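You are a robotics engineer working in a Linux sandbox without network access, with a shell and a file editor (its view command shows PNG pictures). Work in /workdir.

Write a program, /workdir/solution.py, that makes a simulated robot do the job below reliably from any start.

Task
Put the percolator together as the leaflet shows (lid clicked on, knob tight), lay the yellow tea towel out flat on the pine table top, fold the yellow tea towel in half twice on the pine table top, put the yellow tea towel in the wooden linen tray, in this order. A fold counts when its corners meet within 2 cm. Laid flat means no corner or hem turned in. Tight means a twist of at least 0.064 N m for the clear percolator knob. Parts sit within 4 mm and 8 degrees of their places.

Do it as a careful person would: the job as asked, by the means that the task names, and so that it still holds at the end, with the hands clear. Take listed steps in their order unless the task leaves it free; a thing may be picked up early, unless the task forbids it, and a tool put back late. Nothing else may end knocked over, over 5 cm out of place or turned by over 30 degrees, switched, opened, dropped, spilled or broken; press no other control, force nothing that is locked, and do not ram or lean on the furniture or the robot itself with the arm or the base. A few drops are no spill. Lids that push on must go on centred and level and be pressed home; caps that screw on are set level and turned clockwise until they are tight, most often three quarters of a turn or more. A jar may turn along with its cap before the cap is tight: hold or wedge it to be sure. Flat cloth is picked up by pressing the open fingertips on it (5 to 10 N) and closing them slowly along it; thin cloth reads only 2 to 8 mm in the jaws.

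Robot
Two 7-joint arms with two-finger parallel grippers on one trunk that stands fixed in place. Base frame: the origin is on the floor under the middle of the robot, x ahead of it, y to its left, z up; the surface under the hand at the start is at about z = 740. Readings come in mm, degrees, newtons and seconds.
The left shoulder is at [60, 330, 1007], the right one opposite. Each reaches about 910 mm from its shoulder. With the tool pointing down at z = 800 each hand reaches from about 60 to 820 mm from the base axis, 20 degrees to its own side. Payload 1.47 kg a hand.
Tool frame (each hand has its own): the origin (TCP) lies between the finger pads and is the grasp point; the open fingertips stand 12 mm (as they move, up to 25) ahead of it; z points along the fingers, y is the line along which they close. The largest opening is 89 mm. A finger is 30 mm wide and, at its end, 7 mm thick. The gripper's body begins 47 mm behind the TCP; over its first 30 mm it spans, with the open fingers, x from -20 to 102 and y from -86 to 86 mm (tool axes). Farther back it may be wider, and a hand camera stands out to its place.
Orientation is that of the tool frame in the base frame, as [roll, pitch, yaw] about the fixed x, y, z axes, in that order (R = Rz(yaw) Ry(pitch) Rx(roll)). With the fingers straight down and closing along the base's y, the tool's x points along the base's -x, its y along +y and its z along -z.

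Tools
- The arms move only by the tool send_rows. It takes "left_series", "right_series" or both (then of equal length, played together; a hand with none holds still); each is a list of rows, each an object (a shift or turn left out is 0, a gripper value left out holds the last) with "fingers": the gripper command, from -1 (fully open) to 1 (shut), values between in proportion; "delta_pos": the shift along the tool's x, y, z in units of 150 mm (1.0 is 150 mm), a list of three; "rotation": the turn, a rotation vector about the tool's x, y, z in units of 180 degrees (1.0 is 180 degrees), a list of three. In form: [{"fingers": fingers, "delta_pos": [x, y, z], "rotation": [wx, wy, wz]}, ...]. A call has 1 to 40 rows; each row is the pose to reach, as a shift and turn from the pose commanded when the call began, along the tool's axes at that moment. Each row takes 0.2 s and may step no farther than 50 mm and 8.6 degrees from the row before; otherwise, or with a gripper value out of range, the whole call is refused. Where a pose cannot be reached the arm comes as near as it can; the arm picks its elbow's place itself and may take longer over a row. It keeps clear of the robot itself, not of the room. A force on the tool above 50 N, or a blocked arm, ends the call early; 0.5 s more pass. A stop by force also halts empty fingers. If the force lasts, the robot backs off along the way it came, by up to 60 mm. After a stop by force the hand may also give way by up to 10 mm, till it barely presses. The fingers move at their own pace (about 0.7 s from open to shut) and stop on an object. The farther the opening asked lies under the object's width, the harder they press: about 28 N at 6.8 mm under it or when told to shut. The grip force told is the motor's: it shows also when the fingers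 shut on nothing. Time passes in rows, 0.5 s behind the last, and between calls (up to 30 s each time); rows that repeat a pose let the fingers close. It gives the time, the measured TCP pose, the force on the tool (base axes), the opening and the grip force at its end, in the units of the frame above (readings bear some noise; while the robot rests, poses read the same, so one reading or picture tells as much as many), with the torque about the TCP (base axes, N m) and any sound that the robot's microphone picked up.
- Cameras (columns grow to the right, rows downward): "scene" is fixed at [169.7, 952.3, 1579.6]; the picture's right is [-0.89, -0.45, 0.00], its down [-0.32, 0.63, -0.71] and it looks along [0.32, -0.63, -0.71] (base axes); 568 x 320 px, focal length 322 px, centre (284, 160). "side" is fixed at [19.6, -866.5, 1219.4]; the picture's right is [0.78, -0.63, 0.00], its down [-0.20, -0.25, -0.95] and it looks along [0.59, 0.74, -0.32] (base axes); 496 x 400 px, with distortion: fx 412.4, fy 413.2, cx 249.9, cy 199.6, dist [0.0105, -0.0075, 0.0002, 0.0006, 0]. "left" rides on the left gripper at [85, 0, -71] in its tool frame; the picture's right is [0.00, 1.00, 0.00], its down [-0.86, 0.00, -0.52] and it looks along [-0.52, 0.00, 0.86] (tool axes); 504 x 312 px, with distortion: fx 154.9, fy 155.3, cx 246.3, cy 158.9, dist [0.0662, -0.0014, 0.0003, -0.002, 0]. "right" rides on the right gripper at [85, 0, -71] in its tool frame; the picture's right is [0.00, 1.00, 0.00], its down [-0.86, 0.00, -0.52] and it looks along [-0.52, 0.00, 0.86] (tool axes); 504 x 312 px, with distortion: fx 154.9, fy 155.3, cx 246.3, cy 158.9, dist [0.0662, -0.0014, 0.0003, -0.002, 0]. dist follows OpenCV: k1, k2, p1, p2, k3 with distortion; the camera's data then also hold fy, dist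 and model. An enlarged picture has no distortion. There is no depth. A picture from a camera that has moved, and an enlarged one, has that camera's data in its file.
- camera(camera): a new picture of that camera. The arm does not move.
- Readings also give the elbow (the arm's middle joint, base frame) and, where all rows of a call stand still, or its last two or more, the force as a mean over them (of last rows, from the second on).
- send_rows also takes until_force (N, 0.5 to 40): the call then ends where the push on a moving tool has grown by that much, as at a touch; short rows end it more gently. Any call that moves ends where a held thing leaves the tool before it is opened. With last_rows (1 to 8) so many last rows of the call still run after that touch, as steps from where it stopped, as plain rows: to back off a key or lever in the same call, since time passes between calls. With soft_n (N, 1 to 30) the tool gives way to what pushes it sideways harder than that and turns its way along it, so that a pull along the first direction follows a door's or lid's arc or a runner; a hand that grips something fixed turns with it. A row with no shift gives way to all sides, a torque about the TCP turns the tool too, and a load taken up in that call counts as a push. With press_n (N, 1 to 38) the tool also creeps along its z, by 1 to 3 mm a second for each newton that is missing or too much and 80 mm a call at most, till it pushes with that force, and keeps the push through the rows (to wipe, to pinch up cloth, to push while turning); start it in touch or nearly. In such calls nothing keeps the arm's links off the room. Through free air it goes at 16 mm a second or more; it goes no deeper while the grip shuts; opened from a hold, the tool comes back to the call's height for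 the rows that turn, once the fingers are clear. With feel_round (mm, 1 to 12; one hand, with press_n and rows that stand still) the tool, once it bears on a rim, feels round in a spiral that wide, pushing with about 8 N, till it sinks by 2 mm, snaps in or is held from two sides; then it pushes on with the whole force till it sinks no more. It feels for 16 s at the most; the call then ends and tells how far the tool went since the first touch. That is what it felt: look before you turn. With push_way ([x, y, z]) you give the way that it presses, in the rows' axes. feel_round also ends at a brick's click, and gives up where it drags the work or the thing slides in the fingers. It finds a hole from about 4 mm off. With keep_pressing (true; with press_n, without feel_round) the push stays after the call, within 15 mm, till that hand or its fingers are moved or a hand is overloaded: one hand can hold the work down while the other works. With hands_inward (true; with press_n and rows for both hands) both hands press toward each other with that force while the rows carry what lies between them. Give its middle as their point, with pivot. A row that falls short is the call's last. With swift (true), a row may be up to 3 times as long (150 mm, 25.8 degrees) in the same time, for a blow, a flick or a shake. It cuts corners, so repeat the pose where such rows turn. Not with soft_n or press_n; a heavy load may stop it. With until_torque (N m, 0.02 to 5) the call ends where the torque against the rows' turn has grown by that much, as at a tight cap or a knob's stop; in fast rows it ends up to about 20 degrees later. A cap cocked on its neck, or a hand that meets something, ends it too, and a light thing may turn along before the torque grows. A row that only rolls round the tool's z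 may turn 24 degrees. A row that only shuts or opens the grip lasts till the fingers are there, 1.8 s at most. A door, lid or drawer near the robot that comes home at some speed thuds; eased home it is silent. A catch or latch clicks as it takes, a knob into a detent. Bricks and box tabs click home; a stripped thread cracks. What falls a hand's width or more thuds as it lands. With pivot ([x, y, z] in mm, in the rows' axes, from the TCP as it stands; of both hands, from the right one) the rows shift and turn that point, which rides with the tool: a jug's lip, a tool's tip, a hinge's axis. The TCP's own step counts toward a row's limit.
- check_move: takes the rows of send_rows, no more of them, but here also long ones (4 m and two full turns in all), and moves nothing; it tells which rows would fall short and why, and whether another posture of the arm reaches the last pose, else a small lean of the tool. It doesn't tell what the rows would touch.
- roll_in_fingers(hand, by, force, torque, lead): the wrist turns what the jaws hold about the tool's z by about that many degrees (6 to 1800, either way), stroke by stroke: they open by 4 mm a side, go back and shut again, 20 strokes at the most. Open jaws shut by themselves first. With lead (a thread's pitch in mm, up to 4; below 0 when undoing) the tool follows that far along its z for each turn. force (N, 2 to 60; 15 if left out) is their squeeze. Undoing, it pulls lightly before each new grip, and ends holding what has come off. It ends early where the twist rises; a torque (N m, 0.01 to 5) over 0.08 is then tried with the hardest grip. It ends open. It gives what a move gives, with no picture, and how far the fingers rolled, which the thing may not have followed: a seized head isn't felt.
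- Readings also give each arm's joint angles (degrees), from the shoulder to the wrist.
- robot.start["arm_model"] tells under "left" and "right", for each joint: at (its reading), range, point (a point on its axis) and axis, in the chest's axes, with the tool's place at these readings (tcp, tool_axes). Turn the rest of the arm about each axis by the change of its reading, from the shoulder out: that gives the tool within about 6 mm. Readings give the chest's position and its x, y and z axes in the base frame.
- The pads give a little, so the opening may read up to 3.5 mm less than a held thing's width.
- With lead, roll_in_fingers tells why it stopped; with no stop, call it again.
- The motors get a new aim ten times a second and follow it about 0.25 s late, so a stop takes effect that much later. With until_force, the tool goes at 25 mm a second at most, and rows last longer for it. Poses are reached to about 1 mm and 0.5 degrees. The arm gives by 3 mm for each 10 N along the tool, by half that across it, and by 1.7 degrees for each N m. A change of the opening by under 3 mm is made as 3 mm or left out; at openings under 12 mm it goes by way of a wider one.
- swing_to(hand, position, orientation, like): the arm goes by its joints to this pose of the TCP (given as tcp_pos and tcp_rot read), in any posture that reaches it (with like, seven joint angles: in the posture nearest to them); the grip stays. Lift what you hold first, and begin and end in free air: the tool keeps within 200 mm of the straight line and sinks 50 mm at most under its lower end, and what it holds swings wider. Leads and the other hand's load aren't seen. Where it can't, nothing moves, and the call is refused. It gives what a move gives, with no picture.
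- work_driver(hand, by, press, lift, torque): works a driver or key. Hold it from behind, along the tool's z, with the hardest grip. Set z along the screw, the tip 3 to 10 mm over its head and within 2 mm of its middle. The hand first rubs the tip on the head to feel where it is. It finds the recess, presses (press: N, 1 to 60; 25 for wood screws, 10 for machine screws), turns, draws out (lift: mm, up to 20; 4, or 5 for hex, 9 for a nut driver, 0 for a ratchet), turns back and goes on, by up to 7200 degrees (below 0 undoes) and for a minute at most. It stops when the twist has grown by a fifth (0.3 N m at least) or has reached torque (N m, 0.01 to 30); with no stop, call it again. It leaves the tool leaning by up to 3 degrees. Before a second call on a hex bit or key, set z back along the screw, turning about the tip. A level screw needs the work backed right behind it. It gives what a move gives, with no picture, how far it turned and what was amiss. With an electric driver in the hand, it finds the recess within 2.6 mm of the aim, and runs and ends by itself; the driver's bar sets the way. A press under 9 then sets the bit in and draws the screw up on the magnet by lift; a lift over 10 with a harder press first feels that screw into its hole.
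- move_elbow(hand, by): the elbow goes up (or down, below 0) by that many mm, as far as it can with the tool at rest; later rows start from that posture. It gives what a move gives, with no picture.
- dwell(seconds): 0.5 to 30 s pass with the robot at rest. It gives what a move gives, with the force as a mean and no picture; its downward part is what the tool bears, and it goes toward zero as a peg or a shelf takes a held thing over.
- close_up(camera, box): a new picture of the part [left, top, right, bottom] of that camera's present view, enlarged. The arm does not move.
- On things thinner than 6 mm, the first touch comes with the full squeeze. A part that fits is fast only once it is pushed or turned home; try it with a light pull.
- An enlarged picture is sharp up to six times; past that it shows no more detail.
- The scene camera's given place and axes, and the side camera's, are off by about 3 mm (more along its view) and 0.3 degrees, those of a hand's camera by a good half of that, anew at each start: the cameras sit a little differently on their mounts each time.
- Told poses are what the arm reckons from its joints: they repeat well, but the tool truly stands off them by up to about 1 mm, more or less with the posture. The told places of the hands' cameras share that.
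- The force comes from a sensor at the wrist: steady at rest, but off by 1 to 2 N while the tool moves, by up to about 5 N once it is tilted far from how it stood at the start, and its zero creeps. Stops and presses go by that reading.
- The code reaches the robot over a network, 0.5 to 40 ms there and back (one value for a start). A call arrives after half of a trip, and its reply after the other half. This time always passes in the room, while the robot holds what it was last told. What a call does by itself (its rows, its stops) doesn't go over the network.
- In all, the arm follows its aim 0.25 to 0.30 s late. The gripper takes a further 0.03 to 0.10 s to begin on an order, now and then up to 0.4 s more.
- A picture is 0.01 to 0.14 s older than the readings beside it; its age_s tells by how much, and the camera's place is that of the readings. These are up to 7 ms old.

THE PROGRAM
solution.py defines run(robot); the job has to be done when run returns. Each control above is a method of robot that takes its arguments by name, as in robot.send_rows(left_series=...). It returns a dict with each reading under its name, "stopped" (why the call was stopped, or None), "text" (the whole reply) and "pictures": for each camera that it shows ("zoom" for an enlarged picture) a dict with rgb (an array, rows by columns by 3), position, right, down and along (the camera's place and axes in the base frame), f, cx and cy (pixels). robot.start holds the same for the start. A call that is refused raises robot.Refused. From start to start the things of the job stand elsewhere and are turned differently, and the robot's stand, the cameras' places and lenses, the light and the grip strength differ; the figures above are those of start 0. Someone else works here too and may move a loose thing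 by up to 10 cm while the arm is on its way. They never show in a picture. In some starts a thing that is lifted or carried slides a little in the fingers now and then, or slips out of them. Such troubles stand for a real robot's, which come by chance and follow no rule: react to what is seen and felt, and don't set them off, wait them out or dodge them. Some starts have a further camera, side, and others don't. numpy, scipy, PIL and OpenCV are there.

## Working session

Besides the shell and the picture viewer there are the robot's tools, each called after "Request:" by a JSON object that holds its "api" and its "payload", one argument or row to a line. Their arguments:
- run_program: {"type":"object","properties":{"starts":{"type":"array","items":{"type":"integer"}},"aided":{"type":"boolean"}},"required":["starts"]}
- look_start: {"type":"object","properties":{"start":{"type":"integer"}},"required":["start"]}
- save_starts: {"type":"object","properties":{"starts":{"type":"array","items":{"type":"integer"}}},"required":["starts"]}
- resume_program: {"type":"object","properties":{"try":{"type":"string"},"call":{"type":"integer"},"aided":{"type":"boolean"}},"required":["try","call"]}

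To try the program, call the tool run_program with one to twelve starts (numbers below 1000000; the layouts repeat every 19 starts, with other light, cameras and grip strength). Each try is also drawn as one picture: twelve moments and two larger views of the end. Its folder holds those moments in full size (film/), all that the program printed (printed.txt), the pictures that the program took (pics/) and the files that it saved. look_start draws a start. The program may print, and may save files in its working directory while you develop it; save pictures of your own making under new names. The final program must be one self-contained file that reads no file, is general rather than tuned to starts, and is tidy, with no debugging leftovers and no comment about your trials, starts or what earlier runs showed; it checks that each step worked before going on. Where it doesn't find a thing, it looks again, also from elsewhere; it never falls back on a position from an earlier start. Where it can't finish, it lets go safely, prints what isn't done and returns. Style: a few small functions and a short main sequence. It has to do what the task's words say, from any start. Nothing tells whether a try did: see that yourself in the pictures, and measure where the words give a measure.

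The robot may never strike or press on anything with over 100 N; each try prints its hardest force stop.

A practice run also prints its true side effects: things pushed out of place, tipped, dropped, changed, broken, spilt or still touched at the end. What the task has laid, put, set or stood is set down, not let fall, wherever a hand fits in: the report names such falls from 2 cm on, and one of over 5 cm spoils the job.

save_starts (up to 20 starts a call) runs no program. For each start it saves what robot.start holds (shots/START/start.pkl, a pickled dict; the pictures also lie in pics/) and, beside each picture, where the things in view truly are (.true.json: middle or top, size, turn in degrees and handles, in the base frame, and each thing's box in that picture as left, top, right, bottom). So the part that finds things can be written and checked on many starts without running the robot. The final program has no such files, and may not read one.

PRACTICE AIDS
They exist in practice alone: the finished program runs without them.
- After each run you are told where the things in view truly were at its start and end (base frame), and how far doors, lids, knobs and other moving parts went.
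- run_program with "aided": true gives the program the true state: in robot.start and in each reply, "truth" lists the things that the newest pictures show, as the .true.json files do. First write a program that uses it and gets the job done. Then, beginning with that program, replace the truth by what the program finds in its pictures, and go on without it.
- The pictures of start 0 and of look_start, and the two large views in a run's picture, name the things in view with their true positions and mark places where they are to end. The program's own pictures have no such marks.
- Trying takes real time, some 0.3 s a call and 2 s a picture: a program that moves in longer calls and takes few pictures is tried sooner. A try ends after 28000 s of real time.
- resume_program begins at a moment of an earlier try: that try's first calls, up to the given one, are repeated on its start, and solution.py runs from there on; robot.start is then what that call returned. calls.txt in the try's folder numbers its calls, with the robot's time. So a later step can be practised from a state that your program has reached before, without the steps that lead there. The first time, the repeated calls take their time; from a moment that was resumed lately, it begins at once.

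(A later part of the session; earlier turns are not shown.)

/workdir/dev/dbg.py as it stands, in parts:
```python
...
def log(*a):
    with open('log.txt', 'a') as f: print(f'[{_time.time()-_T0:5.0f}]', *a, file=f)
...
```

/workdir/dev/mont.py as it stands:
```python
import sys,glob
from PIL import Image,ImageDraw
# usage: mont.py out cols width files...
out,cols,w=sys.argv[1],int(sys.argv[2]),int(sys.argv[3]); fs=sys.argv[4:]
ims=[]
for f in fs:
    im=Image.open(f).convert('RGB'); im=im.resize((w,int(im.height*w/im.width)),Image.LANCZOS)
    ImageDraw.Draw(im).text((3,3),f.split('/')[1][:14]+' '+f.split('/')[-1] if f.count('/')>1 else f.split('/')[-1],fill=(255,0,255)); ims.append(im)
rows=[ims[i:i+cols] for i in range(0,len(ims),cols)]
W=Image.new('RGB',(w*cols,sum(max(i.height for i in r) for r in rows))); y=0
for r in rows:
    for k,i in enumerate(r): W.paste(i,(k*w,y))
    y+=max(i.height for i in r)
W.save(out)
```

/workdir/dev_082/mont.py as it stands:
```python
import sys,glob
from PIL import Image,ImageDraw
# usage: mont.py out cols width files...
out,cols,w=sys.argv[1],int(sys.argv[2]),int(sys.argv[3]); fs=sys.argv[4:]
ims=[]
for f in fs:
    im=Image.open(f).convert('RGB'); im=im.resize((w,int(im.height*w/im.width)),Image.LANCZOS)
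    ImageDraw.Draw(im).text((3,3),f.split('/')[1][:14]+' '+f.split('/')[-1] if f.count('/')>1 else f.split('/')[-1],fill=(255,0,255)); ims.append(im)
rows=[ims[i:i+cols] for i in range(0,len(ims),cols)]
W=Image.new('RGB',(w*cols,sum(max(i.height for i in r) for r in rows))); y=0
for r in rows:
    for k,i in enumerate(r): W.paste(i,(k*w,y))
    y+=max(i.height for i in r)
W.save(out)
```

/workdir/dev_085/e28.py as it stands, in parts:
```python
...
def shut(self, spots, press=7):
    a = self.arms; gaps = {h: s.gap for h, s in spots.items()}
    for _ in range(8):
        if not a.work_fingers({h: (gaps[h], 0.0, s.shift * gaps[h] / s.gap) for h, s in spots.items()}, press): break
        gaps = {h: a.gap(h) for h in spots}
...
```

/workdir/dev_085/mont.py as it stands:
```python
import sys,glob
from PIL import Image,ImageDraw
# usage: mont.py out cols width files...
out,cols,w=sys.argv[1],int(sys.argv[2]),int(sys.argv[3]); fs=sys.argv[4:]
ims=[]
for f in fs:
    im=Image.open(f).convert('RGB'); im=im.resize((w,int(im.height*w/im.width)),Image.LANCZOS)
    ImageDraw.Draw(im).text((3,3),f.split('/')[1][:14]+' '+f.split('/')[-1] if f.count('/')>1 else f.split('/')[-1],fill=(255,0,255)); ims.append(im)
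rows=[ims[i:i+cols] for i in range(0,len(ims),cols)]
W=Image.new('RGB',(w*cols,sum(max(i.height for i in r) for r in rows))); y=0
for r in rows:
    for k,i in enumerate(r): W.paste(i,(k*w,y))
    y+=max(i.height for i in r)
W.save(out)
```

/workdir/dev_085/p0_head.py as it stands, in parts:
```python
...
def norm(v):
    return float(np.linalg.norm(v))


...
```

View /tmp/m.png

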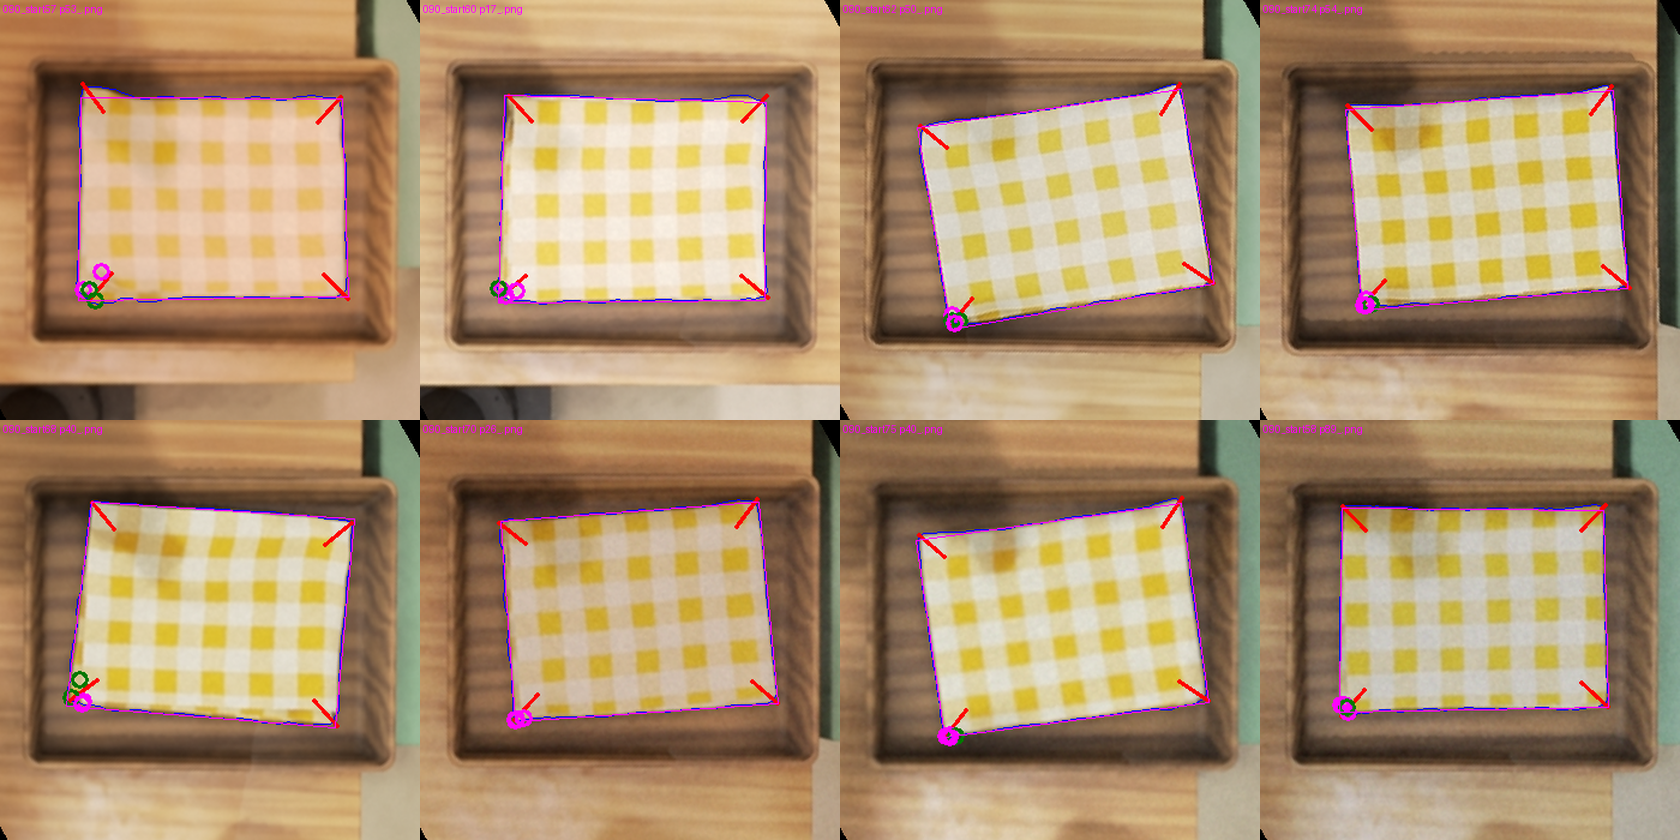

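View /workdir/runs/090_start62/film.png

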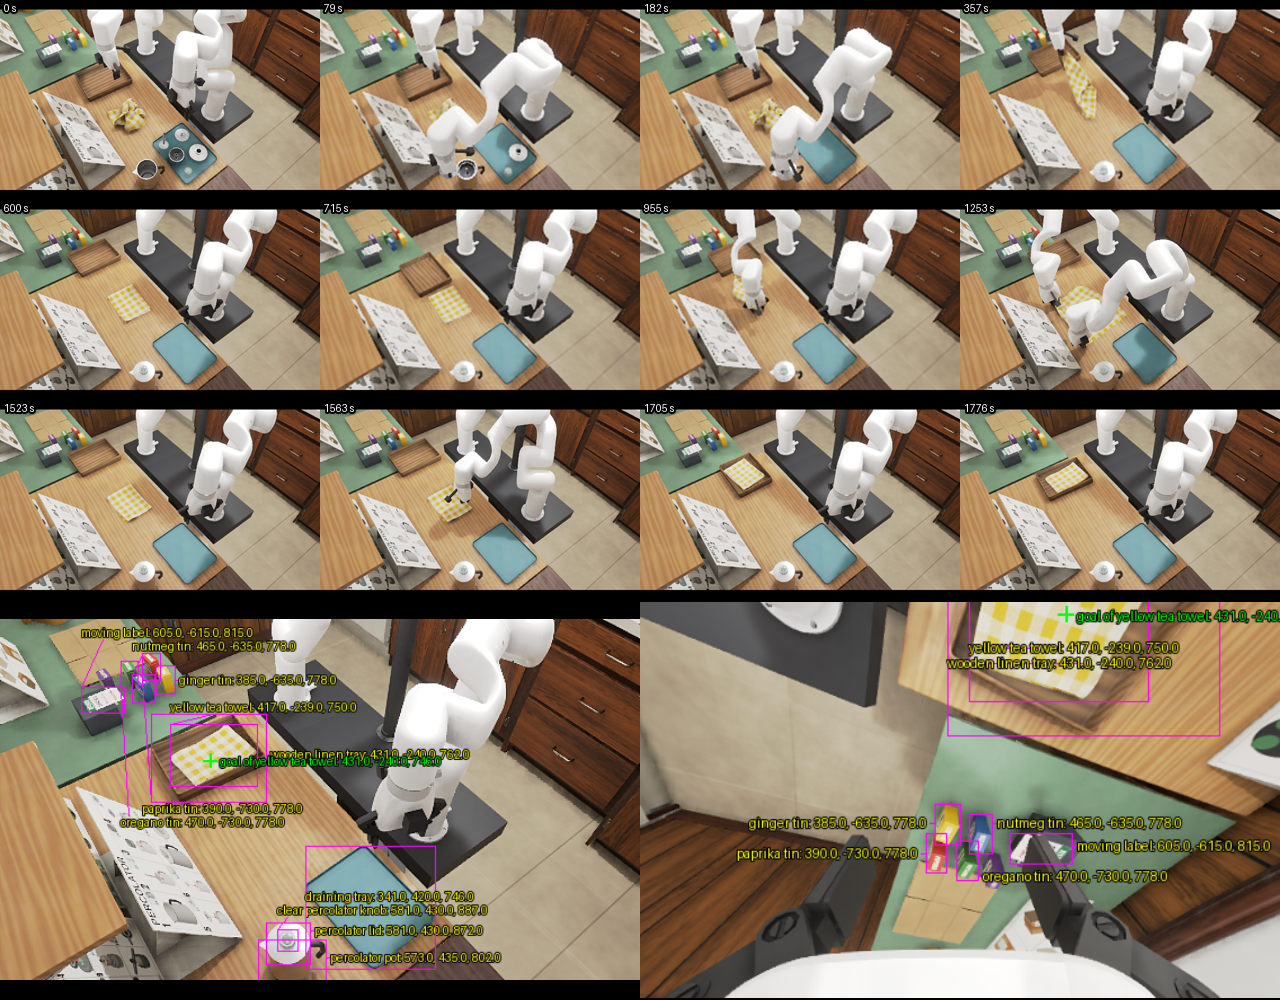

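```bash
cd /workdir; grep -nE 'ZONE|ROOM|STOP|TROUBLE|SHORT' runs/090_start57/log.txt | cut -c1-230; for s in 58 59 67 72 73; do echo == $s; grep -E '^\[ *[0-9]+\] +(P (patted|in|end) |LIFT)' runs/090_start$s/log.txt | cut -c9-120; done; grep -c . runs/090_start75/calls.txt; tail -75 runs/090_start75/calls.txt | cut -c1-100 | head -50
```

```text
69:[  350] SHORT [('l', array([656, 462, 938]), array([660, 463, 955, 302,   1,   0]))] []
72:[  359] ROOM -1 -7 280.0
77:[  395] ZONE [ 264. -340.  676.  280.] 306.3
187:[ 1557] TROUBLE the folded towel's corners do not meet
197:[ 1701] STOP send_rows t 1097.4 l [506.2  12.4 782.  107.    0.   -0.4] F [ 0.  -0.2 -0.4] gap 0.0 20.9 q [ 22  30  15 110 -11  41 -30] stopped in row 3 (left hand): the held thing left the tool; the commanded pose is now the 
198:[ 1701] STOP send_rows t 1097.4 r [ 464.1 -240.3  970.5  -30.     0.1   -0.2] F [ 0.3  0.6 -0.3] gap 1.9 25.8 q [ -34  -15   43  128   11   64 -147] stopped in row 3 (left hand): the held thing left the tool; the commanded pos
199:[ 1701] TROUBLE the towel could not be carried on
206:[ 1824] TROUBLE the towel trails too short
233:[ 2126] TROUBLE the towel is not in the hand
== 58
P patted   <12> 332,114,743   329,109,745   321,110,744   329,112,743   |
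LIFT 7.2 7.2
P in       <9> 346,-173,748  346,-176,752  341,-178,753  344,-178,748  |
P end      <9> 347,-172,748  347,-175,752  341,-178,752  345,-177,747  |
== 59
P patted   <12> 333,54,742    331,52,746    323,53,749    330,52,741    |
LIFT 11.5 6.5
P in       <12> 345,-229,749  339,-234,756  338,-233,758  338,-238,747  |
P end      <13> 346,-229,748  340,-234,751  335,-234,753  340,-238,747  |
== 67
P patted   <11> 319,98,748    327,96,741    326,99,743    323,95,746    |
LIFT 6.1 6.7
P in       <11> 340,-188,756  345,-191,747  344,-183,749  343,-187,752  |
P end      <13> 339,-188,756  348,-190,747  346,-182,749  343,-187,751  |
== 72
P patted   <9> 344,79,744    343,75,743    345,79,741    340,73,745    |
LIFT 10.0 7.2
P in       <11> 335,-207,752  336,-207,749  337,-205,747  334,-214,753  |
P end      <13> 334,-207,752  337,-206,749  338,-204,747  332,-214,753  |
== 73
P patted   <9> 328,101,744   325,96,744    325,99,741    323,94,746    |
LIFT 12.4 7.6
P in       <12> 335,-190,750  333,-192,749  333,-191,747  332,-201,754  |
P end      <13> 337,-190,749  335,-192,749  335,-191,747  332,-201,753  |
714
640 987.5 s send_rows
641 989.7 s send_rows
642 990.6 s send_rows
643 996.2 s send_rows
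644 997.1 s send_rows
645 998.5 s send_rows
646 1002.8 s send_rows
647 1002.8 s camera
648 1002.8 s close_up
649 1007.9 s send_rows
650 1008.9 s swing_to
651 1012.2 s send_rows
652 1012.2 s camera
653 1012.2 s close_up
654 1012.5 s camera
655 1012.5 s close_up
656 1015.9 s send_rows
657 1016.7 s swing_to
658 1022.1 s swing_to
659 1027.9 s swing_to
660 1030.1 s send_rows
661 1031.0 s send_rows
662 1032.2 s send_rows
663 1033.3 s send_rows
664 1035.9 s send_rows
665 1037.8 s send_rows
666 1039.1 s send_rows
667 1040.5 s send_rows
668 1042.6 s send_rows
669 1043.9 s send_rows
670 1049.5 s send_rows
671 1051.0 s dwell
672 1056.2 s send_rows
673 1059.3 s send_rows
674 1062.0 s send_rows
675 1068.8 s send_rows
676 1071.0 s swing_to
677 1072.7 s swing_to
678 1072.7 s camera
679 1076.9 s send_rows
680 1076.9 s camera
681 1076.9 s close_up
682 1081.2 s send_rows
683 1082.0 s swing_to
684 1085.5 s send_rows
685 1088.2 s send_rows
686 1090.0 s send_rows
687 1091.5 s send_rows
688 1093.3 s send_rows
689 1095.8 s send_rows
```

```bash
cd /workdir; python3 - <<'E'
import glob,cv2,numpy as np,json,os
d='runs/090_start57/'
last=None
for f in sorted(glob.glob(d+'pics/*_scene.png'),key=lambda f:int(os.path.basename(f).split('_')[0]))+sorted(glob.glob(d+'film/*.png')):
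    im=cv2.imread(f).astype(int); m=(im[...,0]>im[...,2]+30)&(im[...,1]>im[...,2]+25); m[:im.shape[0]//2]=0
    ys,xs=np.nonzero(m); 
    if len(xs): print(os.path.basename(f), len(xs), xs.min(), xs.max(), ys.min(), ys.max())
E
ls runs/090_start57/pics | head -5; sed -n 60,135p runs/090_start57/log.txt | grep -vE 'true|box|spans|HEM|shut' | cut -c1-150
```

```text
000_scene.png 3099 257 381 202 292
321_scene.png 6060 257 381 202 292
388_scene.png 6014 257 380 202 292
416_scene.png 5989 257 379 202 291
444_scene.png 5999 257 380 202 291
472_scene.png 5992 257 380 202 291
500_scene.png 5982 257 379 202 291
529_scene.png 6015 257 379 203 292
547_scene.png 6121 257 380 202 292
563_scene.png 6103 257 381 202 292
568_scene.png 6111 257 381 202 292
572_scene.png 6098 257 381 202 292
590_scene.png 6121 257 380 202 292
641_scene.png 6127 257 380 202 292
811_scene.png 6028 257 381 202 292
892_scene.png 6256 244 366 210 302
920_scene.png 6254 244 366 210 302
938_scene.png 6328 244 366 210 303
954_scene.png 6328 244 366 210 303
959_scene.png 6324 245 366 210 303
963_scene.png 6318 245 366 210 303
981_scene.png 6329 245 366 210 303
1031_scene.png 6331 245 367 210 303
1047_scene.png 6332 245 366 210 303
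1067_scene.png 6329 245 367 210 303
00_0s.png 4229 76 430 245 377
01_76s.png 5593 289 430 246 348
02_187s.png 7701 293 429 246 347
03_365s.png 7849 289 430 246 348
04_628s.png 7787 36 430 224 377
05_762s.png 7854 36 430 224 377
06_978s.png 7984 36 430 224 377
07_1303s.png 7849 36 430 224 377
08_1525s.png 8217 36 414 224 377
09_1565s.png 8206 36 414 224 377
10_1707s.png 8220 36 414 224 377
11_1778s.png 8220 36 414 224 377
000_left.json
000_left.png
000_right.json
000_right.png
000_scene.json
[  319] turn [-0.1, 0.25, 0.03] t 233.7 l [655.2 464.1 911.4 267.8   0.6  -0.1] F [ 2.8  1.2 14.5] gap 36.7 25.5 q [-12  30  -1  86   1  64  74] 
[  320]      [('knob', [656.0, 462.0, 887.0], 98.0, 1, 873.0), (' lid', [656.0, 462.0, 872.0], -105.0, 1, 859.0), (' pot', [652.0, 453.0, 803.0], -117
[  324]    seen lid's rim [655.6 462.4 859.6] 0.83 near [655.1 465.8 859.6] []
[  336] turn [0.01, 0.13, 0.0] t 244.1 l [655.8 462.7 911.  308.4   0.6  -0.6] F [-0.2 -0.3  1. ] gap 37.3 25.8 q [ -6  30  -9  86   6  64 112] stoppe
[  336]      [('knob', [659.0, 460.0, 887.0], 64.0, 0, 872.0), (' lid', [659.0, 460.0, 872.0], -114.0, 0, 859.0), (' pot', [653.0, 452.0, 802.0], -127
[  341] turn [-0.31, 0.41, 0.17] t 246.2 l [659.4 463.7 910.7 305.6   0.9  -0.7] F [-3.6  0.2 20.2] gap 37.3 25.9 q [ -6  31  -9  85   6  64 109] 
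[  341]      [('knob', [663.0, 461.0, 887.0], 61.0, 0, 872.0), (' lid', [663.0, 461.0, 872.0], -117.0, 0, 859.0), (' pot', [656.0, 454.0, 802.0], -130
[  346] turn [-0.31, 0.5, 0.31] t 248.3 l [660.3 463.6 910.6 303.1   1.3  -1.1] F [-2.1 -1.5 22.5] gap 37.3 25.9 q [ -7  31  -8  85   6  64 107] 
[  347]      [('knob', [664.0, 460.0, 887.0], 59.0, 0, 872.0), (' lid', [664.0, 460.0, 872.0], -120.0, 0, 859.0), (' pot', [657.0, 453.0, 802.0], -132
[  350] SHORT [('l', array([656, 462, 938]), array([660, 463, 955, 302,   1,   0]))] []
[  358]    edge 0 3.7
[  358]    edge 1 6.0
[  359] ROOM -1 -7 280.0
[  370] TRAY 0.68 [ 502. -154.] -2.0 [-4.  0.  0.]
[  375] wall t 282.8 r [ 497.6 -263.5  791.2 -182.    -0.    -0.1] F [-0.6 -0.4  0.5] gap 5.9 25.6 q [-46  22  54 133 -30  38  32] 
[  388] TRAY 0.63 [ 446.  -450.5] 0.0 [-3.   2.5  0. ]
[  395]    leaflet 0.71 [676.  46.] 0.0
[  395] ZONE [ 264. -340.  676.  280.] 306.3
[  399] LOOK1  area 0.212 hems []
[  454] LOOK2  area 0.403 hems [0.28, -0.21]
[  454] TRAIL 382 0.9
[  503] WIDTH 475 2.7 2.4 [ 0.5 -1.7  0.2] [45, -45]
[  535] LOOK3  area 0.552 hems [1.02, 0.78, 0.62]
[  571] WIDTH 314 3.5 2.4 [ 0.3 -1.6  0.1] [90, -92]
[  595] P lay      <428> 591,-231,746  565,165,746   408,87,741    294,-166,741  | l 591,93,771 g3.5 F2 T0.01,0.07 r 591,-213,770 g2.4 F0 T-0.01,-0.02
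[  614] LOOK6  area 0.632 hems [0.75, 0.29, -0.3]
[  681] LOOK7  area 0.412 hems [0.56, 0.45, 0.31]
[  681] TRAIL 359 -0.5
[  753] WIDTH 454 3.5 2.4 [ 0.3 -1.3  0.1] [90, -1]
[  787] LOOK8  area 0.545 hems [1.09, 0.85, -0.01]
[  833] WIDTH 351 2.4 1.9 [ 0.  -1.6  0.1] [88, -90]
[  853] P lay      <524> 346,-241,741  297,183,741   593,221,747   565,-211,743  | l 591,206,771 g2.4 F0 T0.02,0.06 r 593,-139,773 g2.4 F5 T-0.10,0.08
[  872] LOOK11  area 0.888 hems [1.19, 0.6]
[  909] WIDTH 405 2.7 2.4 [-0.1 -2.1 -0.3] [90, -90]
[  927] P lay      <531> 591,-204,746  591,209,748   288,232,741   290,-201,741  | l 590,210,770 g2.7 F0 T0.02,0.01 r 591,-189,770 g2.4 F0 T0.00,-0.01
[  942] LOOK14  area 0.962 hems [1.13, 1.04]
[  985] WIDTH 392 2.4 2.4 [ 0.2 -1.9  0. ] [88, -95]
[ 1013] P lay      <529> 290,-218,741  295,210,741   593,216,747   581,-214,747  | l 592,203,770 g2.4 F0 T0.06,0.02 r 592,-183,770 g2.4 F0 T-0.01,0.05
[ 1028] LOOK17  area 1.016 hems [1.16, 1.14]
[ 1063] WIDTH 409 2.4 2.4 [-0.1 -1.9 -0.3] [92, -88]
[ 1080] P lay      <533> 591,-208,746  593,210,751   291,232,741   290,-204,741  | l 592,212,769 g2.4 F0 T0.03,-0.03 r 590,-193,770 g2.4 F0 T-0.02,0.0
[ 1095] LOOK20  area 0.965 hems [1.14, 1.09]
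```

```bash
cd /workdir; sed -n 187,232p runs/090_start57/log.txt | grep -vE 'box|spans' | cut -c1-170; cd runs/090_start57; ls p3[3-9]* p4[0-2]*; cd ../..; python3 dev/mont.py /tmp/m.png 3 560 runs/090_start57/p3[5-9]_.png runs/090_start57/p40_.png
```

```text
[ 1557] TROUBLE the folded towel's corners do not meet
[ 1566] TRAY 0.7 [ 408.  -270.8] 90.0 [-2.   3.2  0. ]
[ 1572] wall t 1010.2 r [ 517.8 -270.7  791.4  -90.     0.1    0.2] F [1.3 0.6 0.3] gap 5.9 25.5 q [-34  20  41 130 -22  37 -67] 
[ 1583] TRAY 0.71 [ 438.  -448.5] 0.0 [-2.   4.5  0. ]
[ 1597] TRAY 0.7 [ 438.  -448.5] 0.0 [-2.   4.5  0. ]
[ 1616] shut t 1057.6 r [ 439.7 -453.4  774.  -180.     0.3   -0.2] F [-0.4  2.2  7.3] gap 1.9 26.0 q [-53  10  34 144 -13  28  -9] 
[ 1661]    true [[419, -122, 742], [513, -13, 741], [513, -105, 741], [409, -209, 864]] open 0.24 top 960.0
[ 1661] LOOK32  area 0.369 hems [-0.66]
[ 1661] TRAIL 276 0.4
[ 1699] shut t 1096.4 l [506.6  11.1 766.1 107.    0.2  -0.6] F [-0.5 -0.6  5.6] gap 0.0 20.4 q [ 22  32  14 110 -11  39 -30] 
[ 1701] STOP send_rows t 1097.4 l [506.2  12.4 782.  107.    0.   -0.4] F [ 0.  -0.2 -0.4] gap 0.0 20.9 q [ 22  30  15 110 -11  41 -30] stopped in row 3 (left hand): the 
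[ 1701] STOP send_rows t 1097.4 r [ 464.1 -240.3  970.5  -30.     0.1   -0.2] F [ 0.3  0.6 -0.3] gap 1.9 25.8 q [ -34  -15   43  128   11   64 -147] stopped in row 3 (lef
[ 1701] TROUBLE the towel could not be carried on
[ 1739]    true [[413, -117, 741], [510, -22, 752], [509, -108, 741], [441, -111, 797]] open 0.2 top 807.0
[ 1739] LOOK33  area 0.201 hems []
[ 1773] shut t 1149.3 r [ 577.1 -160.5  766.1  -38.5    0.     0.5] F [0.4 0.4 6.1] gap 4.3 3.5 q [   2   32   17  111  -14   39 -114] 
[ 1810]    true [[428, -88, 743], [452, -207, 777], [451, -200, 858], [361, -110, 741]] open 0.14 top 986.0
[ 1810] LOOK34  area 0.226 hems []
[ 1810] TRAIL 166 -0.8
[ 1824] TROUBLE the towel trails too short
[ 1844]    true [[431, -88, 742], [473, -201, 750], [449, -205, 743], [361, -113, 741]] open 0.2 top 826.0
[ 1844] LOOK35  area 0.191 hems []
[ 1865] shut t 1206.8 r [ 363.9 -116.9  769.3 -138.6    0.2    0.5] F [-1.   0.6  6.5] gap 2.4 25.0 q [-72 -17 111 148  35  30 -32] 
[ 1902]    true [[318, -241, 800], [519, 19, 749], [505, -34, 770], [478, -247, 872]] open 0.35 top 961.0
[ 1902] LOOK36  area 0.525 hems [0.23, 0.03, -0.16]
[ 1902] TRAIL 300 -1.5
[ 1941] shut t 1243.9 l [559.1  36.4 767.   73.5   0.4   0.1] F [-0.8  0.8  7. ] gap 7.3 8.9 q [ 18  37  14 102 -13  43 -68] 
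[ 1963] WIDTH 413 2.4 2.4 [ 0.5 -1.7 -0.5] [90, -1]
[ 1995]    true [[349, -125, 741], [534, 221, 741], [342, 110, 743], [563, -252, 741]] open 0.54 top 767.0
[ 1995] LOOK37  area 0.533 hems [0.94, 0.86, -0.17]
[ 1995] HEM 0.94 [(44, 0), (45, 0)]
[ 2020] shut t 1287.6 l [535.6 164.1 767.   61.6   0.1   0. ] F [-1.1 -0.3  7.5] gap 4.3 2.7 q [  4  25  15 121 -11  35 -91] 
[ 2020] shut t 1287.6 r [ 384.4 -126.5  766.  -123.4    1.3   -0.6] F [-1.6  1.3  6.1] gap 2.4 26.0 q [-82 -17 119 146  30  28 -46] 
[ 2042] WIDTH 344 2.7 2.4 [ 0.3 -1.3 -0.4] [90, -95]
[ 2065] P lay      <529> 590,-220,746  566,153,743   316,232,745   293,-199,741  | l 592,131,771 g2.7 F1 T0.09,0.09 r 591,-205,770 g2.4 F-0 T-0.10,0.00
[ 2080]    true [[574, -218, 743], [594, 170, 772], [316, 232, 745], [293, -199, 741]] open 0.9 top 778.0
[ 2080] LOOK40  area 0.907 hems [1.15, 0.85]
[ 2080]    brush? left [611.1 205.9 769.  321.    0.    0. ] 0
[ 2080] BRUSH left [611.1 205.9 769.  321.    0.    0. ]
[ 2111]    true [[598, -184, 743], [645, 209, 779], [358, 273, 745], [322, -158, 741]] open 0.9 top 779.0
[ 2111] LOOK41  area 0.907 hems [1.15]
[ 2111] HEM 1.15 [(45, 3), (45, 0)]
[ 2124] shut t 1364.8 l [391.6 258.6 775.7  83.3   1.3  -0.1] F [-3.2 -0.3  8. ] gap 0.0 19.8 q [-12  -1  24 157   1  23 -85] 
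[ 2124] shut t 1364.8 r [ 357.8 -145.   766.1  -90.1    1.8   -0.1] F [-1.1  1.   4.9] gap 4.3 5.1 q [-36   7  65 154 -19  22 -44] 
p33_.png
p34_.png
p35_.png
p36_.png
p37_.png
p40_.png
p41_.png
p42_.png
```

View /tmp/m.png

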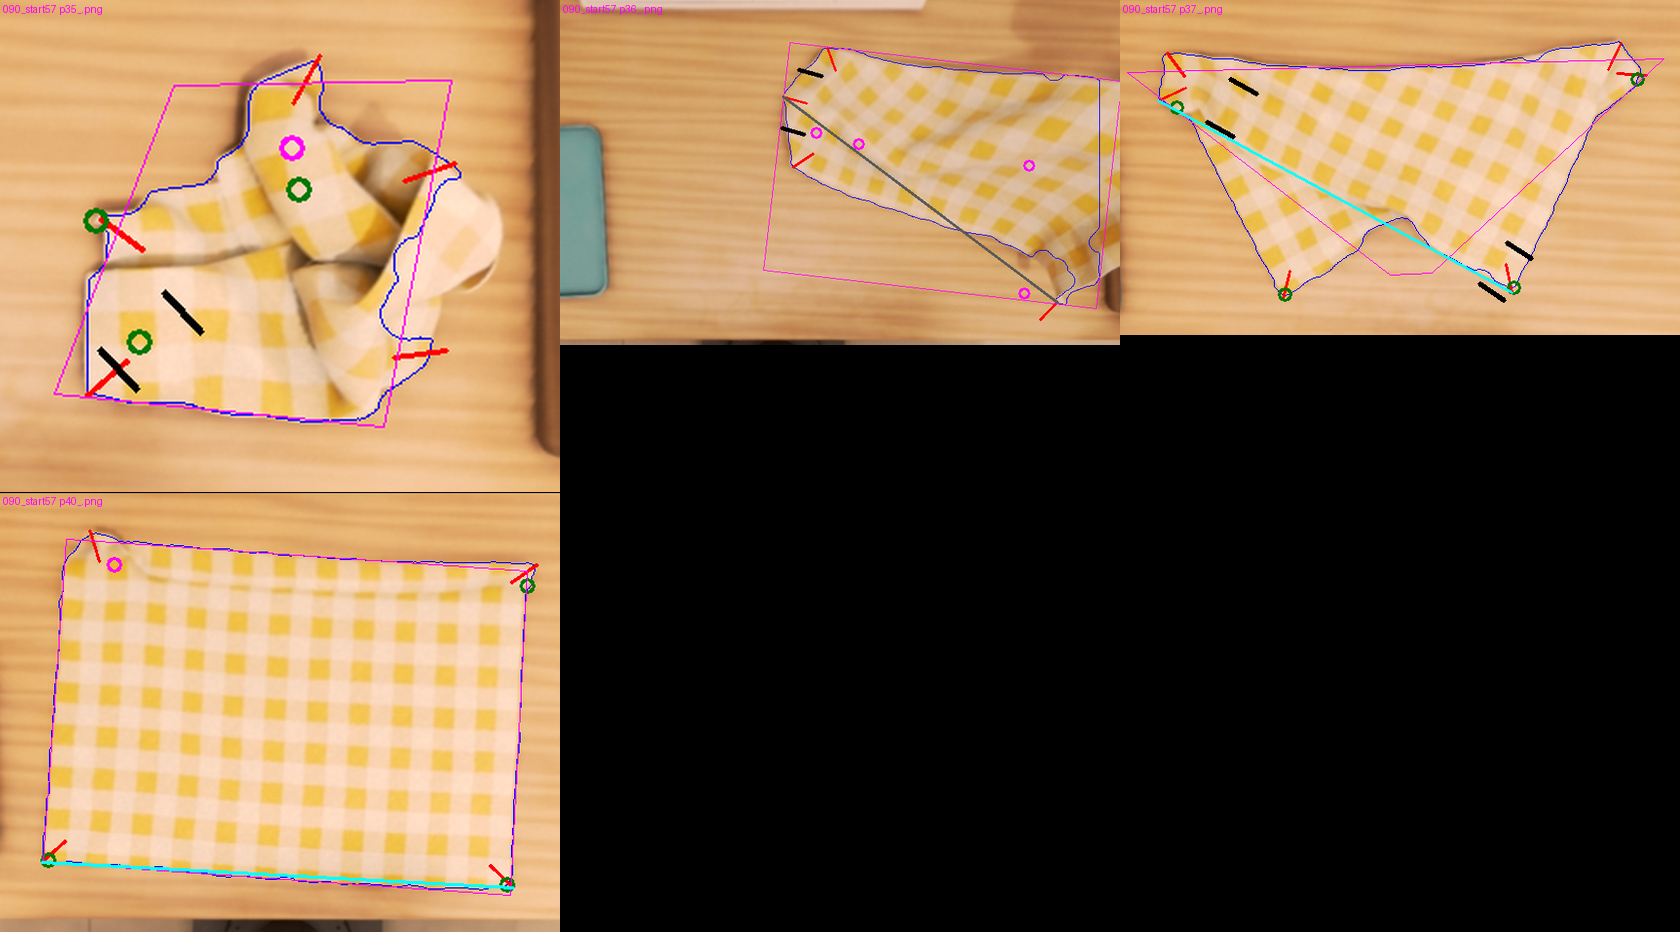

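```bash
cd /workdir; python3 - <<'E'
import glob,re,numpy as np
# flat state at acceptance versus outcome
for d in sorted(glob.glob('runs/08[3-5]_start*')+glob.glob('runs/090_start*')):
    L=[l[8:].strip() for l in open(d+'/log.txt')]; tr=None; row=None
    for l in L:
        w=l.split()
        if l.startswith('true'): tr=np.array(eval(l[5:l.index('open')]))
        elif l.startswith('spans'): sp=l[l.index('missing')+8:]
        elif l.startswith('FOLD1'):
            if row: print(row)
            o=np.argsort(tr[:,0]); near=sorted(o[:2],key=lambda i:-tr[i,1]); far=sorted(o[2:],key=lambda i:-tr[i,1]); idx=[far[0],near[0],near[1],far[1]]
            dl=np.linalg.norm((tr[far[0]]-tr[near[0]])[:2]); dr=np.linalg.norm((tr[far[1]]-tr[near[1]])[:2]); wf=np.linalg.norm((tr[far[0]]-tr[far[1]])[:2])
            row=f"{d[5:]:12s} top{idx[3]} zFL{tr[far[0],2]-741:3.0f} zFR{tr[far[1],2]-741:3.0f} L{dl:4.0f} R{dr:4.0f} W{wf:4.0f} |"
        elif l.startswith('P ') and row and len(w)>6 and w[1] in('half','folded','patted','in','end'):
            c=np.array([[int(k) for k in p.split(',')] for p in w[3:7]])[idx]
            if w[1]=='half': row+=f" half L{np.linalg.norm((c[0]-c[1])[:2]):3.0f} R{np.linalg.norm((c[3]-c[2])[:2]):3.0f}"
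            else: row+=f" {w[1][:3]} {w[2]:>4} z{c[3,2]-c[0,2]:3d}"
    if row: print(row)
E
```

```text
083_start19  top0 zFL 13 zFR 11 L 331 R 330 W 436 | half L  1 R  6 fol <10> z  6 pat <12> z  6 in <20> z 11 end <17> z  7
083_start20  top0 zFL  2 zFR 10 L 331 R 331 W 407 | half L  7 R  6 fol <12> z  7 pat <11> z  7 in <12> z  8 end <13> z  8
083_start20  top1 zFL  0 zFR  2 L 325 R 326 W 415 | half L  4 R  6 fol <34> z 12 pat <23> z 11 in <17> z 12 end <17> z 13
083_start22  top0 zFL 13 zFR  2 L 331 R 327 W 434 | half L  2 R  4 fol  <7> z  7 pat  <7> z  6 in <11> z  6 end <10> z  6
083_start23  top1 zFL  6 zFR  0 L 333 R 335 W 428 | half L 15 R  3 fol <14> z  3 pat  <7> z  4 in  <7> z  3 end  <9> z  3
083_start25  top3 zFL 14 zFR  0 L 327 R 332 W 422 | half L  9 R  4 fol <19> z  8 pat <11> z  8 in <12> z  9 end <12> z  9
083_start26  top0 zFL 12 zFR 14 L 331 R 328 W 436 | half L  1 R  6 fol <13> z 10 pat <10> z  9 in <18> z 18 end <13> z 12
084_start21  top0 zFL 14 zFR 12 L 329 R 327 W 425 | half L  4 R  3 fol <13> z 12 pat <12> z 12 in <16> z 16 end <15> z 15
084_start27  top2 zFL 16 zFR 12 L 326 R 327 W 413 | half L 28 R 15 fol <40> z  5 pat <41> z  4
084_start27  top2 zFL 17 zFR  8 L 319 R 332 W 422 | half L  7 R  7 fol <16> z 11 pat <14> z  7 in <14> z 11 end <13> z  9
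084_start28  top1 zFL 10 zFR 15 L 329 R 325 W 426 | half L  5 R  3 fol <21> z 11 pat <14> z 11 in <17> z 16 end <14> z 12
084_start29  top2 zFL 11 zFR  9 L 330 R 331 W 431 | half L  2 R  5 fol <26> z 24 pat <17> z 11 in <19> z 18 end <15> z 14
084_start30  top0 zFL  0 zFR  9 L 333 R 331 W 417 | half L  0 R  3 fol <12> z 11 pat <11> z 10
084_start30  top0 zFL 16 zFR  8 L 330 R 332 W 428 | half L  1 R  4 fol <19> z  4 pat <15> z  5 in <14> z 13 end <14> z 13
084_start31  top3 zFL  9 zFR 22 L 334 R 309 W 420 | half L  8 R  5 fol <20> z 16 pat <15> z 10 in <14> z 13 end <10> z  9
084_start32  top2 zFL  0 zFR  9 L 336 R 335 W 432 | half L  2 R  8 fol <11> z  8 pat <10> z  5 in  <8> z  7 end <10> z  6
084_start33  top0 zFL 16 zFR 13 L 319 R 329 W 427 | half L  4 R  7 fol <14> z 11 pat <11> z  8 in <13> z 13 end <15> z 12
084_start34  top0 zFL  0 zFR 12 L 332 R 328 W 430 | half L  1 R  9 fol <16> z 10 pat <13> z  5 in <11> z 11 end <11> z  9
084_start36  top0 zFL 16 zFR  0 L 324 R 321 W 427 | half L  4 R  6 fol <15> z 12 pat <14> z  8 in <14> z 14 end <13> z 12
084_start37  top0 zFL  8 zFR 11 L 320 R 323 W 421 | half L 18 R 17 fol <40> z 18 pat <42> z 11 in <47> z 18
084_start37  top3 zFL  8 zFR  0 L 325 R 328 W 412 | half L 16 R 14 fol <35> z  8 pat <18> z  6 in <16> z  9 end <16> z 10
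084_start43  top3 zFL  0 zFR 14 L 334 R 327 W 425 | half L 11 R  2 fol <20> z 15 pat <16> z 15 in <24> z 20 end <21> z 17
085_start38  top1 zFL  6 zFR  0 L 335 R 335 W 430 | half L  4 R  4 fol <19> z  5 pat <19> z  4 in <144> z-39
085_start38  top0 zFL 11 zFR  2 L 329 R 320 W 433 | half L 16 R 29 fol <42> z 17 pat <38> z  0
085_start38  top1 zFL  0 zFR  0 L 323 R 331 W 426 | half L 36 R 36 fol <48> z  4 pat <44> z  0
085_start38  top1 zFL  2 zFR  8 L 331 R 326 W 422 | half L 35 R 37 fol <47> z  9 pat <45> z  5
085_start38  top0 zFL  0 zFR  8 L 334 R 332 W 423 | half L 16 R 10 fol <47> z  5
085_start39  top3 zFL  7 zFR  9 L 315 R 335 W 429 | half L 34 R  2 fol <31> z 26 pat <13> z 12 in <25> z 17 end <25> z 16
085_start40  top2 zFL 10 zFR  4 L 329 R 332 W 434 | half L  2 R  4 fol <13> z  8 pat <11> z  5 in <23> z  9 end <23> z  9
085_start40  top2 zFL 12 zFR  2 L 327 R 333 W 428 | half L  3 R  3 fol <10> z  7 pat <10> z  5 in <10> z  9 end <10> z  6
085_start41  top3 zFL  4 zFR 10 L 324 R 329 W 427 | half L 20 R  4 fol <18> z 14 pat <14> z 14 in <21> z 15 end <22> z  9
085_start41  top2 zFL 11 zFR  2 L 327 R 333 W 434 | half L  4 R  3 fol  <9> z  8 pat  <9> z  8 in <93> z-29
085_start41  top1 zFL  3 zFR 13 L 322 R 325 W 432 | half L  5 R  5 fol <17> z 16 pat <16> z 16 in <173> z-56
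085_start41  top1 zFL  0 zFR 10 L 325 R 329 W 422 | half L  9 R  9 fol <36> z 28 pat <18> z 12 in <26> z 22 end <17> z 13
085_start42  top3 zFL  8 zFR 12 L 329 R 316 W 418 | half L  4 R  6 fol <26> z 20 pat <34> z 13 in <39> z 13 end <39> z 10
085_start42  top2 zFL  0 zFR  3 L 334 R 330 W 420 | half L  4 R 25 fol <46> z -5 pat <51> z  0
085_start42  top3 zFL  8 zFR 12 L 322 R 317 W 414 | half L 11 R  6 fol <26> z 20 pat <21> z 17 in <26> z 19 end <25> z 18
085_start42  top0 zFL  0 zFR  7 L 336 R 332 W 427 | half L  4 R  6 fol <17> z 14 pat <14> z 11 in <20> z 15 end <20> z 14
085_start44  top3 zFL 11 zFR  0 L 324 R 334 W 419 | half L  7 R  6 fol <20> z  4 pat <16> z  2 in <11> z  7 end <10> z  6
085_start46  top3 zFL  7 zFR 13 L 334 R 317 W 424 | half L  5 R  1 fol <25> z 21 pat <18> z 16 in <24> z 19 end <24> z 18
085_start47  top1 zFL  0 zFR  3 L 331 R 333 W 421 | half L  5 R  4 fol <22> z  6 pat <16> z  2
085_start47  top0 zFL  7 zFR  7 L 333 R 328 W 425 | half L  4 R  5 fol <29> z 19 pat <25> z 13
085_start47  top2 zFL  0 zFR  0 L 333 R 300 W 414 | half L  3 R  7 fol <13> z  8 pat <13> z  6 in <10> z  9 end <10> z  6
085_start48  top1 zFL 11 zFR  4 L 331 R 333 W 424 | half L  7 R  4 fol <23> z  6 pat <14> z  2
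085_start48  top3 zFL  6 zFR 12 L 330 R 313 W 412 | half L  9 R  6 fol <28> z 22 pat <28> z 20
085_start48  top0 zFL  7 zFR  0 L 329 R 332 W 420 | half L  7 R 11 fol <21> z 11 pat <24> z  4
085_start48  top0 zFL  9 zFR  0 L 328 R 329 W 407 | half L  8 R 12 fol <15> z 10 pat <12> z  6 in <15> z 14 end <13> z 12
085_start51  top3 zFL  0 zFR  0 L 320 R 329 W 422 | half L 13 R  6 fol <23> z  5 pat <10> z  5 in <104> z-28
085_start51  top3 zFL 10 zFR  0 L 320 R 331 W 423 | half L 10 R  2 fol <18> z  5 pat  <9> z  4 in <11> z 10 end  <9> z  6
085_start55  top3 zFL  7 zFR 11 L 330 R 327 W 433 | half L  4 R  4 fol <17> z 12 pat <15> z 13 in <15> z 14 end <16> z 12
090_start57  top3 zFL 11 zFR 14 L 329 R 330 W 434 | half L  9 R  1 fol <24> z 24 pat <17> z 17 in <37> z 16
090_start57  top3 zFL  1 zFR 17 L 333 R 325 W 427 | half L 10 R  4 fol <25> z 22 pat <23> z 20 in <30> z 22 end <32> z 21
090_start58  top2 zFL  0 zFR  0 L 333 R 330 W 415 | half L  2 R  5 fol <12> z  3 pat <12> z  1 in  <9> z  5 end  <9> z  5
090_start59  top2 zFL 12 zFR 11 L 329 R 333 W 432 | half L  1 R  5 fol <11> z  8 pat <12> z  8 in <12> z 11 end <13> z  6
090_start60  top3 zFL 12 zFR 15 L 327 R 318 W 423 | half L  6 R  4 fol <27> z 17 pat <18> z 14 in <23> z 18 end <23> z 17
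090_start62  top3 zFL 12 zFR 13 L 330 R 330 W 433 | half L  5 R  3 fol <18> z 12 pat <13> z 10 in <18> z 11 end <19> z 11
090_start62  top0 zFL 16 zFR 16 L 318 R 323 W 427 | half L  2 R  7 fol <15> z 13 pat <12> z  7 in <22> z 21 end <21> z 20
090_start67  top0 zFL  0 zFR 11 L 335 R 330 W 428 | half L  3 R  3 fol <12> z  7 pat <11> z  7 in <11> z  9 end <13> z  9
090_start68  top3 zFL 13 zFR  6 L 325 R 336 W 426 | half L  4 R  2 fol <15> z  6 pat <11> z  4 in <24> z  6
090_start68  top0 zFL 14 zFR  6 L 327 R 330 W 427 | half L 20 R  1 fol <34> z  7 pat <32> z  7 in <18> z 10 end <20> z  8
090_start70  top3 zFL  5 zFR 13 L 321 R 329 W 430 | half L  5 R  2 fol <21> z 14 pat <14> z 11 in <17> z 16 end <16> z 15
090_start72  top3 zFL 10 zFR  0 L 330 R 336 W 424 | half L  7 R  5 fol <20> z  4 pat  <9> z  4 in <11> z  6 end <13> z  6
090_start73  top3 zFL  9 zFR  3 L 335 R 330 W 427 | half L  6 R  6 fol <19> z  6 pat  <9> z  5 in <12> z  7 end <13> z  6
090_start74  top0 zFL 13 zFR 12 L 328 R 331 W 428 | half L  3 R  3 fol <14> z  7 pat <15> z 10 in <46> z  8
090_start74  top0 zFL 15 zFR 14 L 321 R 323 W 423 | half L  4 R  6 fol <19> z  8 pat <20> z  9 in <43> z  7
090_start74  top0 zFL  8 zFR 15 L 332 R 325 W 430 | half L  2 R  7 fol <17> z 13 pat <14> z  8 in <22> z 21 end <18> z 17
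090_start75  top0 zFL  9 zFR 10 L 328 R 335 W 428 | half L  5 R  6 fol <14> z 11 pat <12> z 10 in <17> z 16 end <15> z 14
```

```bash
cd /workdir; cat > dev/t36.py <<'E'
import glob,re,numpy as np,sys
rows=[]
for d in sorted(glob.glob('runs/08[3-5]_start*')+glob.glob('runs/09[0-9]_start*')):
    if not glob.glob(d+'/log.txt'): continue
    L=[l[8:].strip() for l in open(d+'/log.txt')]; tr=None; lay=None; shut={}
    for l in L:
        w=l.split()
        if l.startswith('true'):
            new=np.array(eval(l[5:l.index('open')])); op=float(w[-3])
            if lay is not None and op>0.9:
                c,hands,before,sh=lay
                for h,(p,g) in hands.items():
                    i=np.argmin(np.linalg.norm(c[:,:2]-p[:2],axis=1))
                    rows.append((h=='r',i,*(c[i]-p)[:2],c[i,2]-741,g,p[2],before[i,2]-741,sh.get(h,0),*(new[i]-p)[:2],new[i,2]-741))
            lay=None; tr=new
        elif l.startswith('shut'):
            shut[w[3]]=float(w[w.index('gap')+1])
        elif l.startswith('P lay') and tr is not None and len(w)>12:
            c=np.array([[int(k) for k in p.split(',')] for p in w[3:7]]); k=w.index('|')
            hands={w[k+1+5*j]:(np.array([int(v) for v in w[k+2+5*j].split(',')]),float(w[k+3+5*j][1:])) for j in (0,1)}
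            lay=(c,hands,tr,dict(shut))
R=np.array(rows,float); R[:,3]*=np.where(R[:,0]>0,-1,1); R[:,10]*=np.where(R[:,0]>0,-1,1)
R=R[R[:,3]<40]
np.save('/tmp/R.npy',R); np.set_printoptions(linewidth=200,suppress=True,precision=1)
print(len(R),'cols: right idx dx dy(out) z gap handz zbefore shutgap | dx dy z')
for lo,hi in((-2,2),(3,6),(7,10),(11,13),(14,17),(18,60)):
    m=(R[:,11]>=lo)&(R[:,11]<=hi); print((lo,hi),m.sum(),np.median(R[m],0),'| sd',R[m].std(0)[2:9])
for i in range(4):
  for r in (0,1):
    m=(R[:,1]==i)&(R[:,0]==r); print(i,r,m.sum(),np.percentile(R[m,11],[10,25,50,75,90]))
for name,col,bins in(('dx',2,[-60,-12,-6,-2,2,6,12,60]),('dy',3,[-30,0,8,14,20,26,40]),('z',4,[-1,2,4,7,10,16,25,60]),('gap',5,[0,2,2.5,3,4,20]),('before',7,[-2,1,6,12,20,99]),('handz',6,[760,769.5,770.5,771.5,780])):
    print(name,[(b,int(((R[:,col]>a)&(R[:,col]<=b)).sum()),int(np.median(R[(R[:,col]>a)&(R[:,col]<=b),11])),round(float(np.mean(R[(R[:,col]>a)&(R[:,col]<=b),11]<=6)),2)) for a,b in zip(bins,bins[1:]) if ((R[:,col]>a)&(R[:,col]<=b)).any()])
E
python3 dev/t36.py
```

```text
247 cols: right idx dx dy(out) z gap handz zbefore shutgap | dx dy z
(-2, 2) 67 [  1.    2.    0.    3.   20.    2.4 771.    7.    4.   32.    6.    0. ] | sd [ 7.6 10.8  9.9  3.   1.   5.6  3.1]
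(3, 6) 35 [  0.    2.    0.   11.   16.    2.4 771.    6.    2.9  28.   11.    5. ] | sd [15.3 11.8  8.4  1.8  0.9  6.   2.5]
(7, 10) 34 [  0.    2.    0.   11.    7.    2.4 770.    0.    2.4  32.   12.    9. ] | sd [ 1.4 10.3  7.1  1.1  0.8  2.9  2. ]
(11, 13) 51 [  0.    2.    0.   13.    6.    2.4 770.    0.    2.4  30.   11.   12. ] | sd [2.1 9.5 8.2 0.4 0.8 4.3 2.1]
(14, 17) 44 [  1.    1.    1.   13.5   6.    2.4 770.    0.    2.4  26.5  11.   15. ] | sd [2.5 7.4 5.1 1.1 0.7 3.7 1.6]
(18, 60) 16 [  1.    2.   -1.    6.5   6.5   2.5 771.    0.5   2.8  22.    5.   19.5] | sd [7.1 8.6 9.9 2.1 1.  4.6 2.8]
0 0 18 [ 0.   1.   4.5  8.5 10.6]
0 1 38 [ 2.   6.5 11.  13.8 15.3]
1 0 38 [ 0.   2.5 12.  14.  16. ]
1 1 18 [ 0.   2.  13.  15.8 19.9]
2 0 49 [ 3.   5.   9.  12.  14.2]
2 1 18 [ 1.4  2.2  7.   9.  12. ]
3 0 18 [ 0.   0.   8.  12.  15.3]
3 1 50 [ 0.   0.   7.5 14.  18. ]
dx [(-12, 13, 5, 0.62), (-6, 7, 12, 0.43), (-2, 21, 9, 0.43), (2, 192, 10, 0.39), (6, 10, 14, 0.3), (12, 2, 2, 1.0), (60, 1, 0, 1.0)]
dy [(0, 61, 2, 0.62), (8, 40, 6, 0.53), (14, 83, 10, 0.35), (20, 58, 12, 0.19), (26, 2, 2, 1.0), (40, 2, 13, 0.0)]
z [(2, 10, 2, 0.6), (4, 13, 4, 0.54), (7, 110, 13, 0.1), (10, 14, 11, 0.29), (16, 27, 6, 0.63), (25, 45, 2, 0.82), (60, 28, 1, 0.71)]
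gap [(2, 42, 3, 0.79), (2.5, 141, 12, 0.26), (3, 34, 8, 0.44), (4, 12, 2, 0.58), (20, 18, 3, 0.61)]
before [(1, 129, 12, 0.17), (6, 58, 6, 0.57), (12, 37, 2, 0.81), (20, 20, 1, 0.75), (99, 3, 6, 0.67)]
handz [(769.5, 21, 9, 0.38), (770.5, 106, 10, 0.37), (771.5, 86, 9, 0.42), (780, 34, 5, 0.56)]
```

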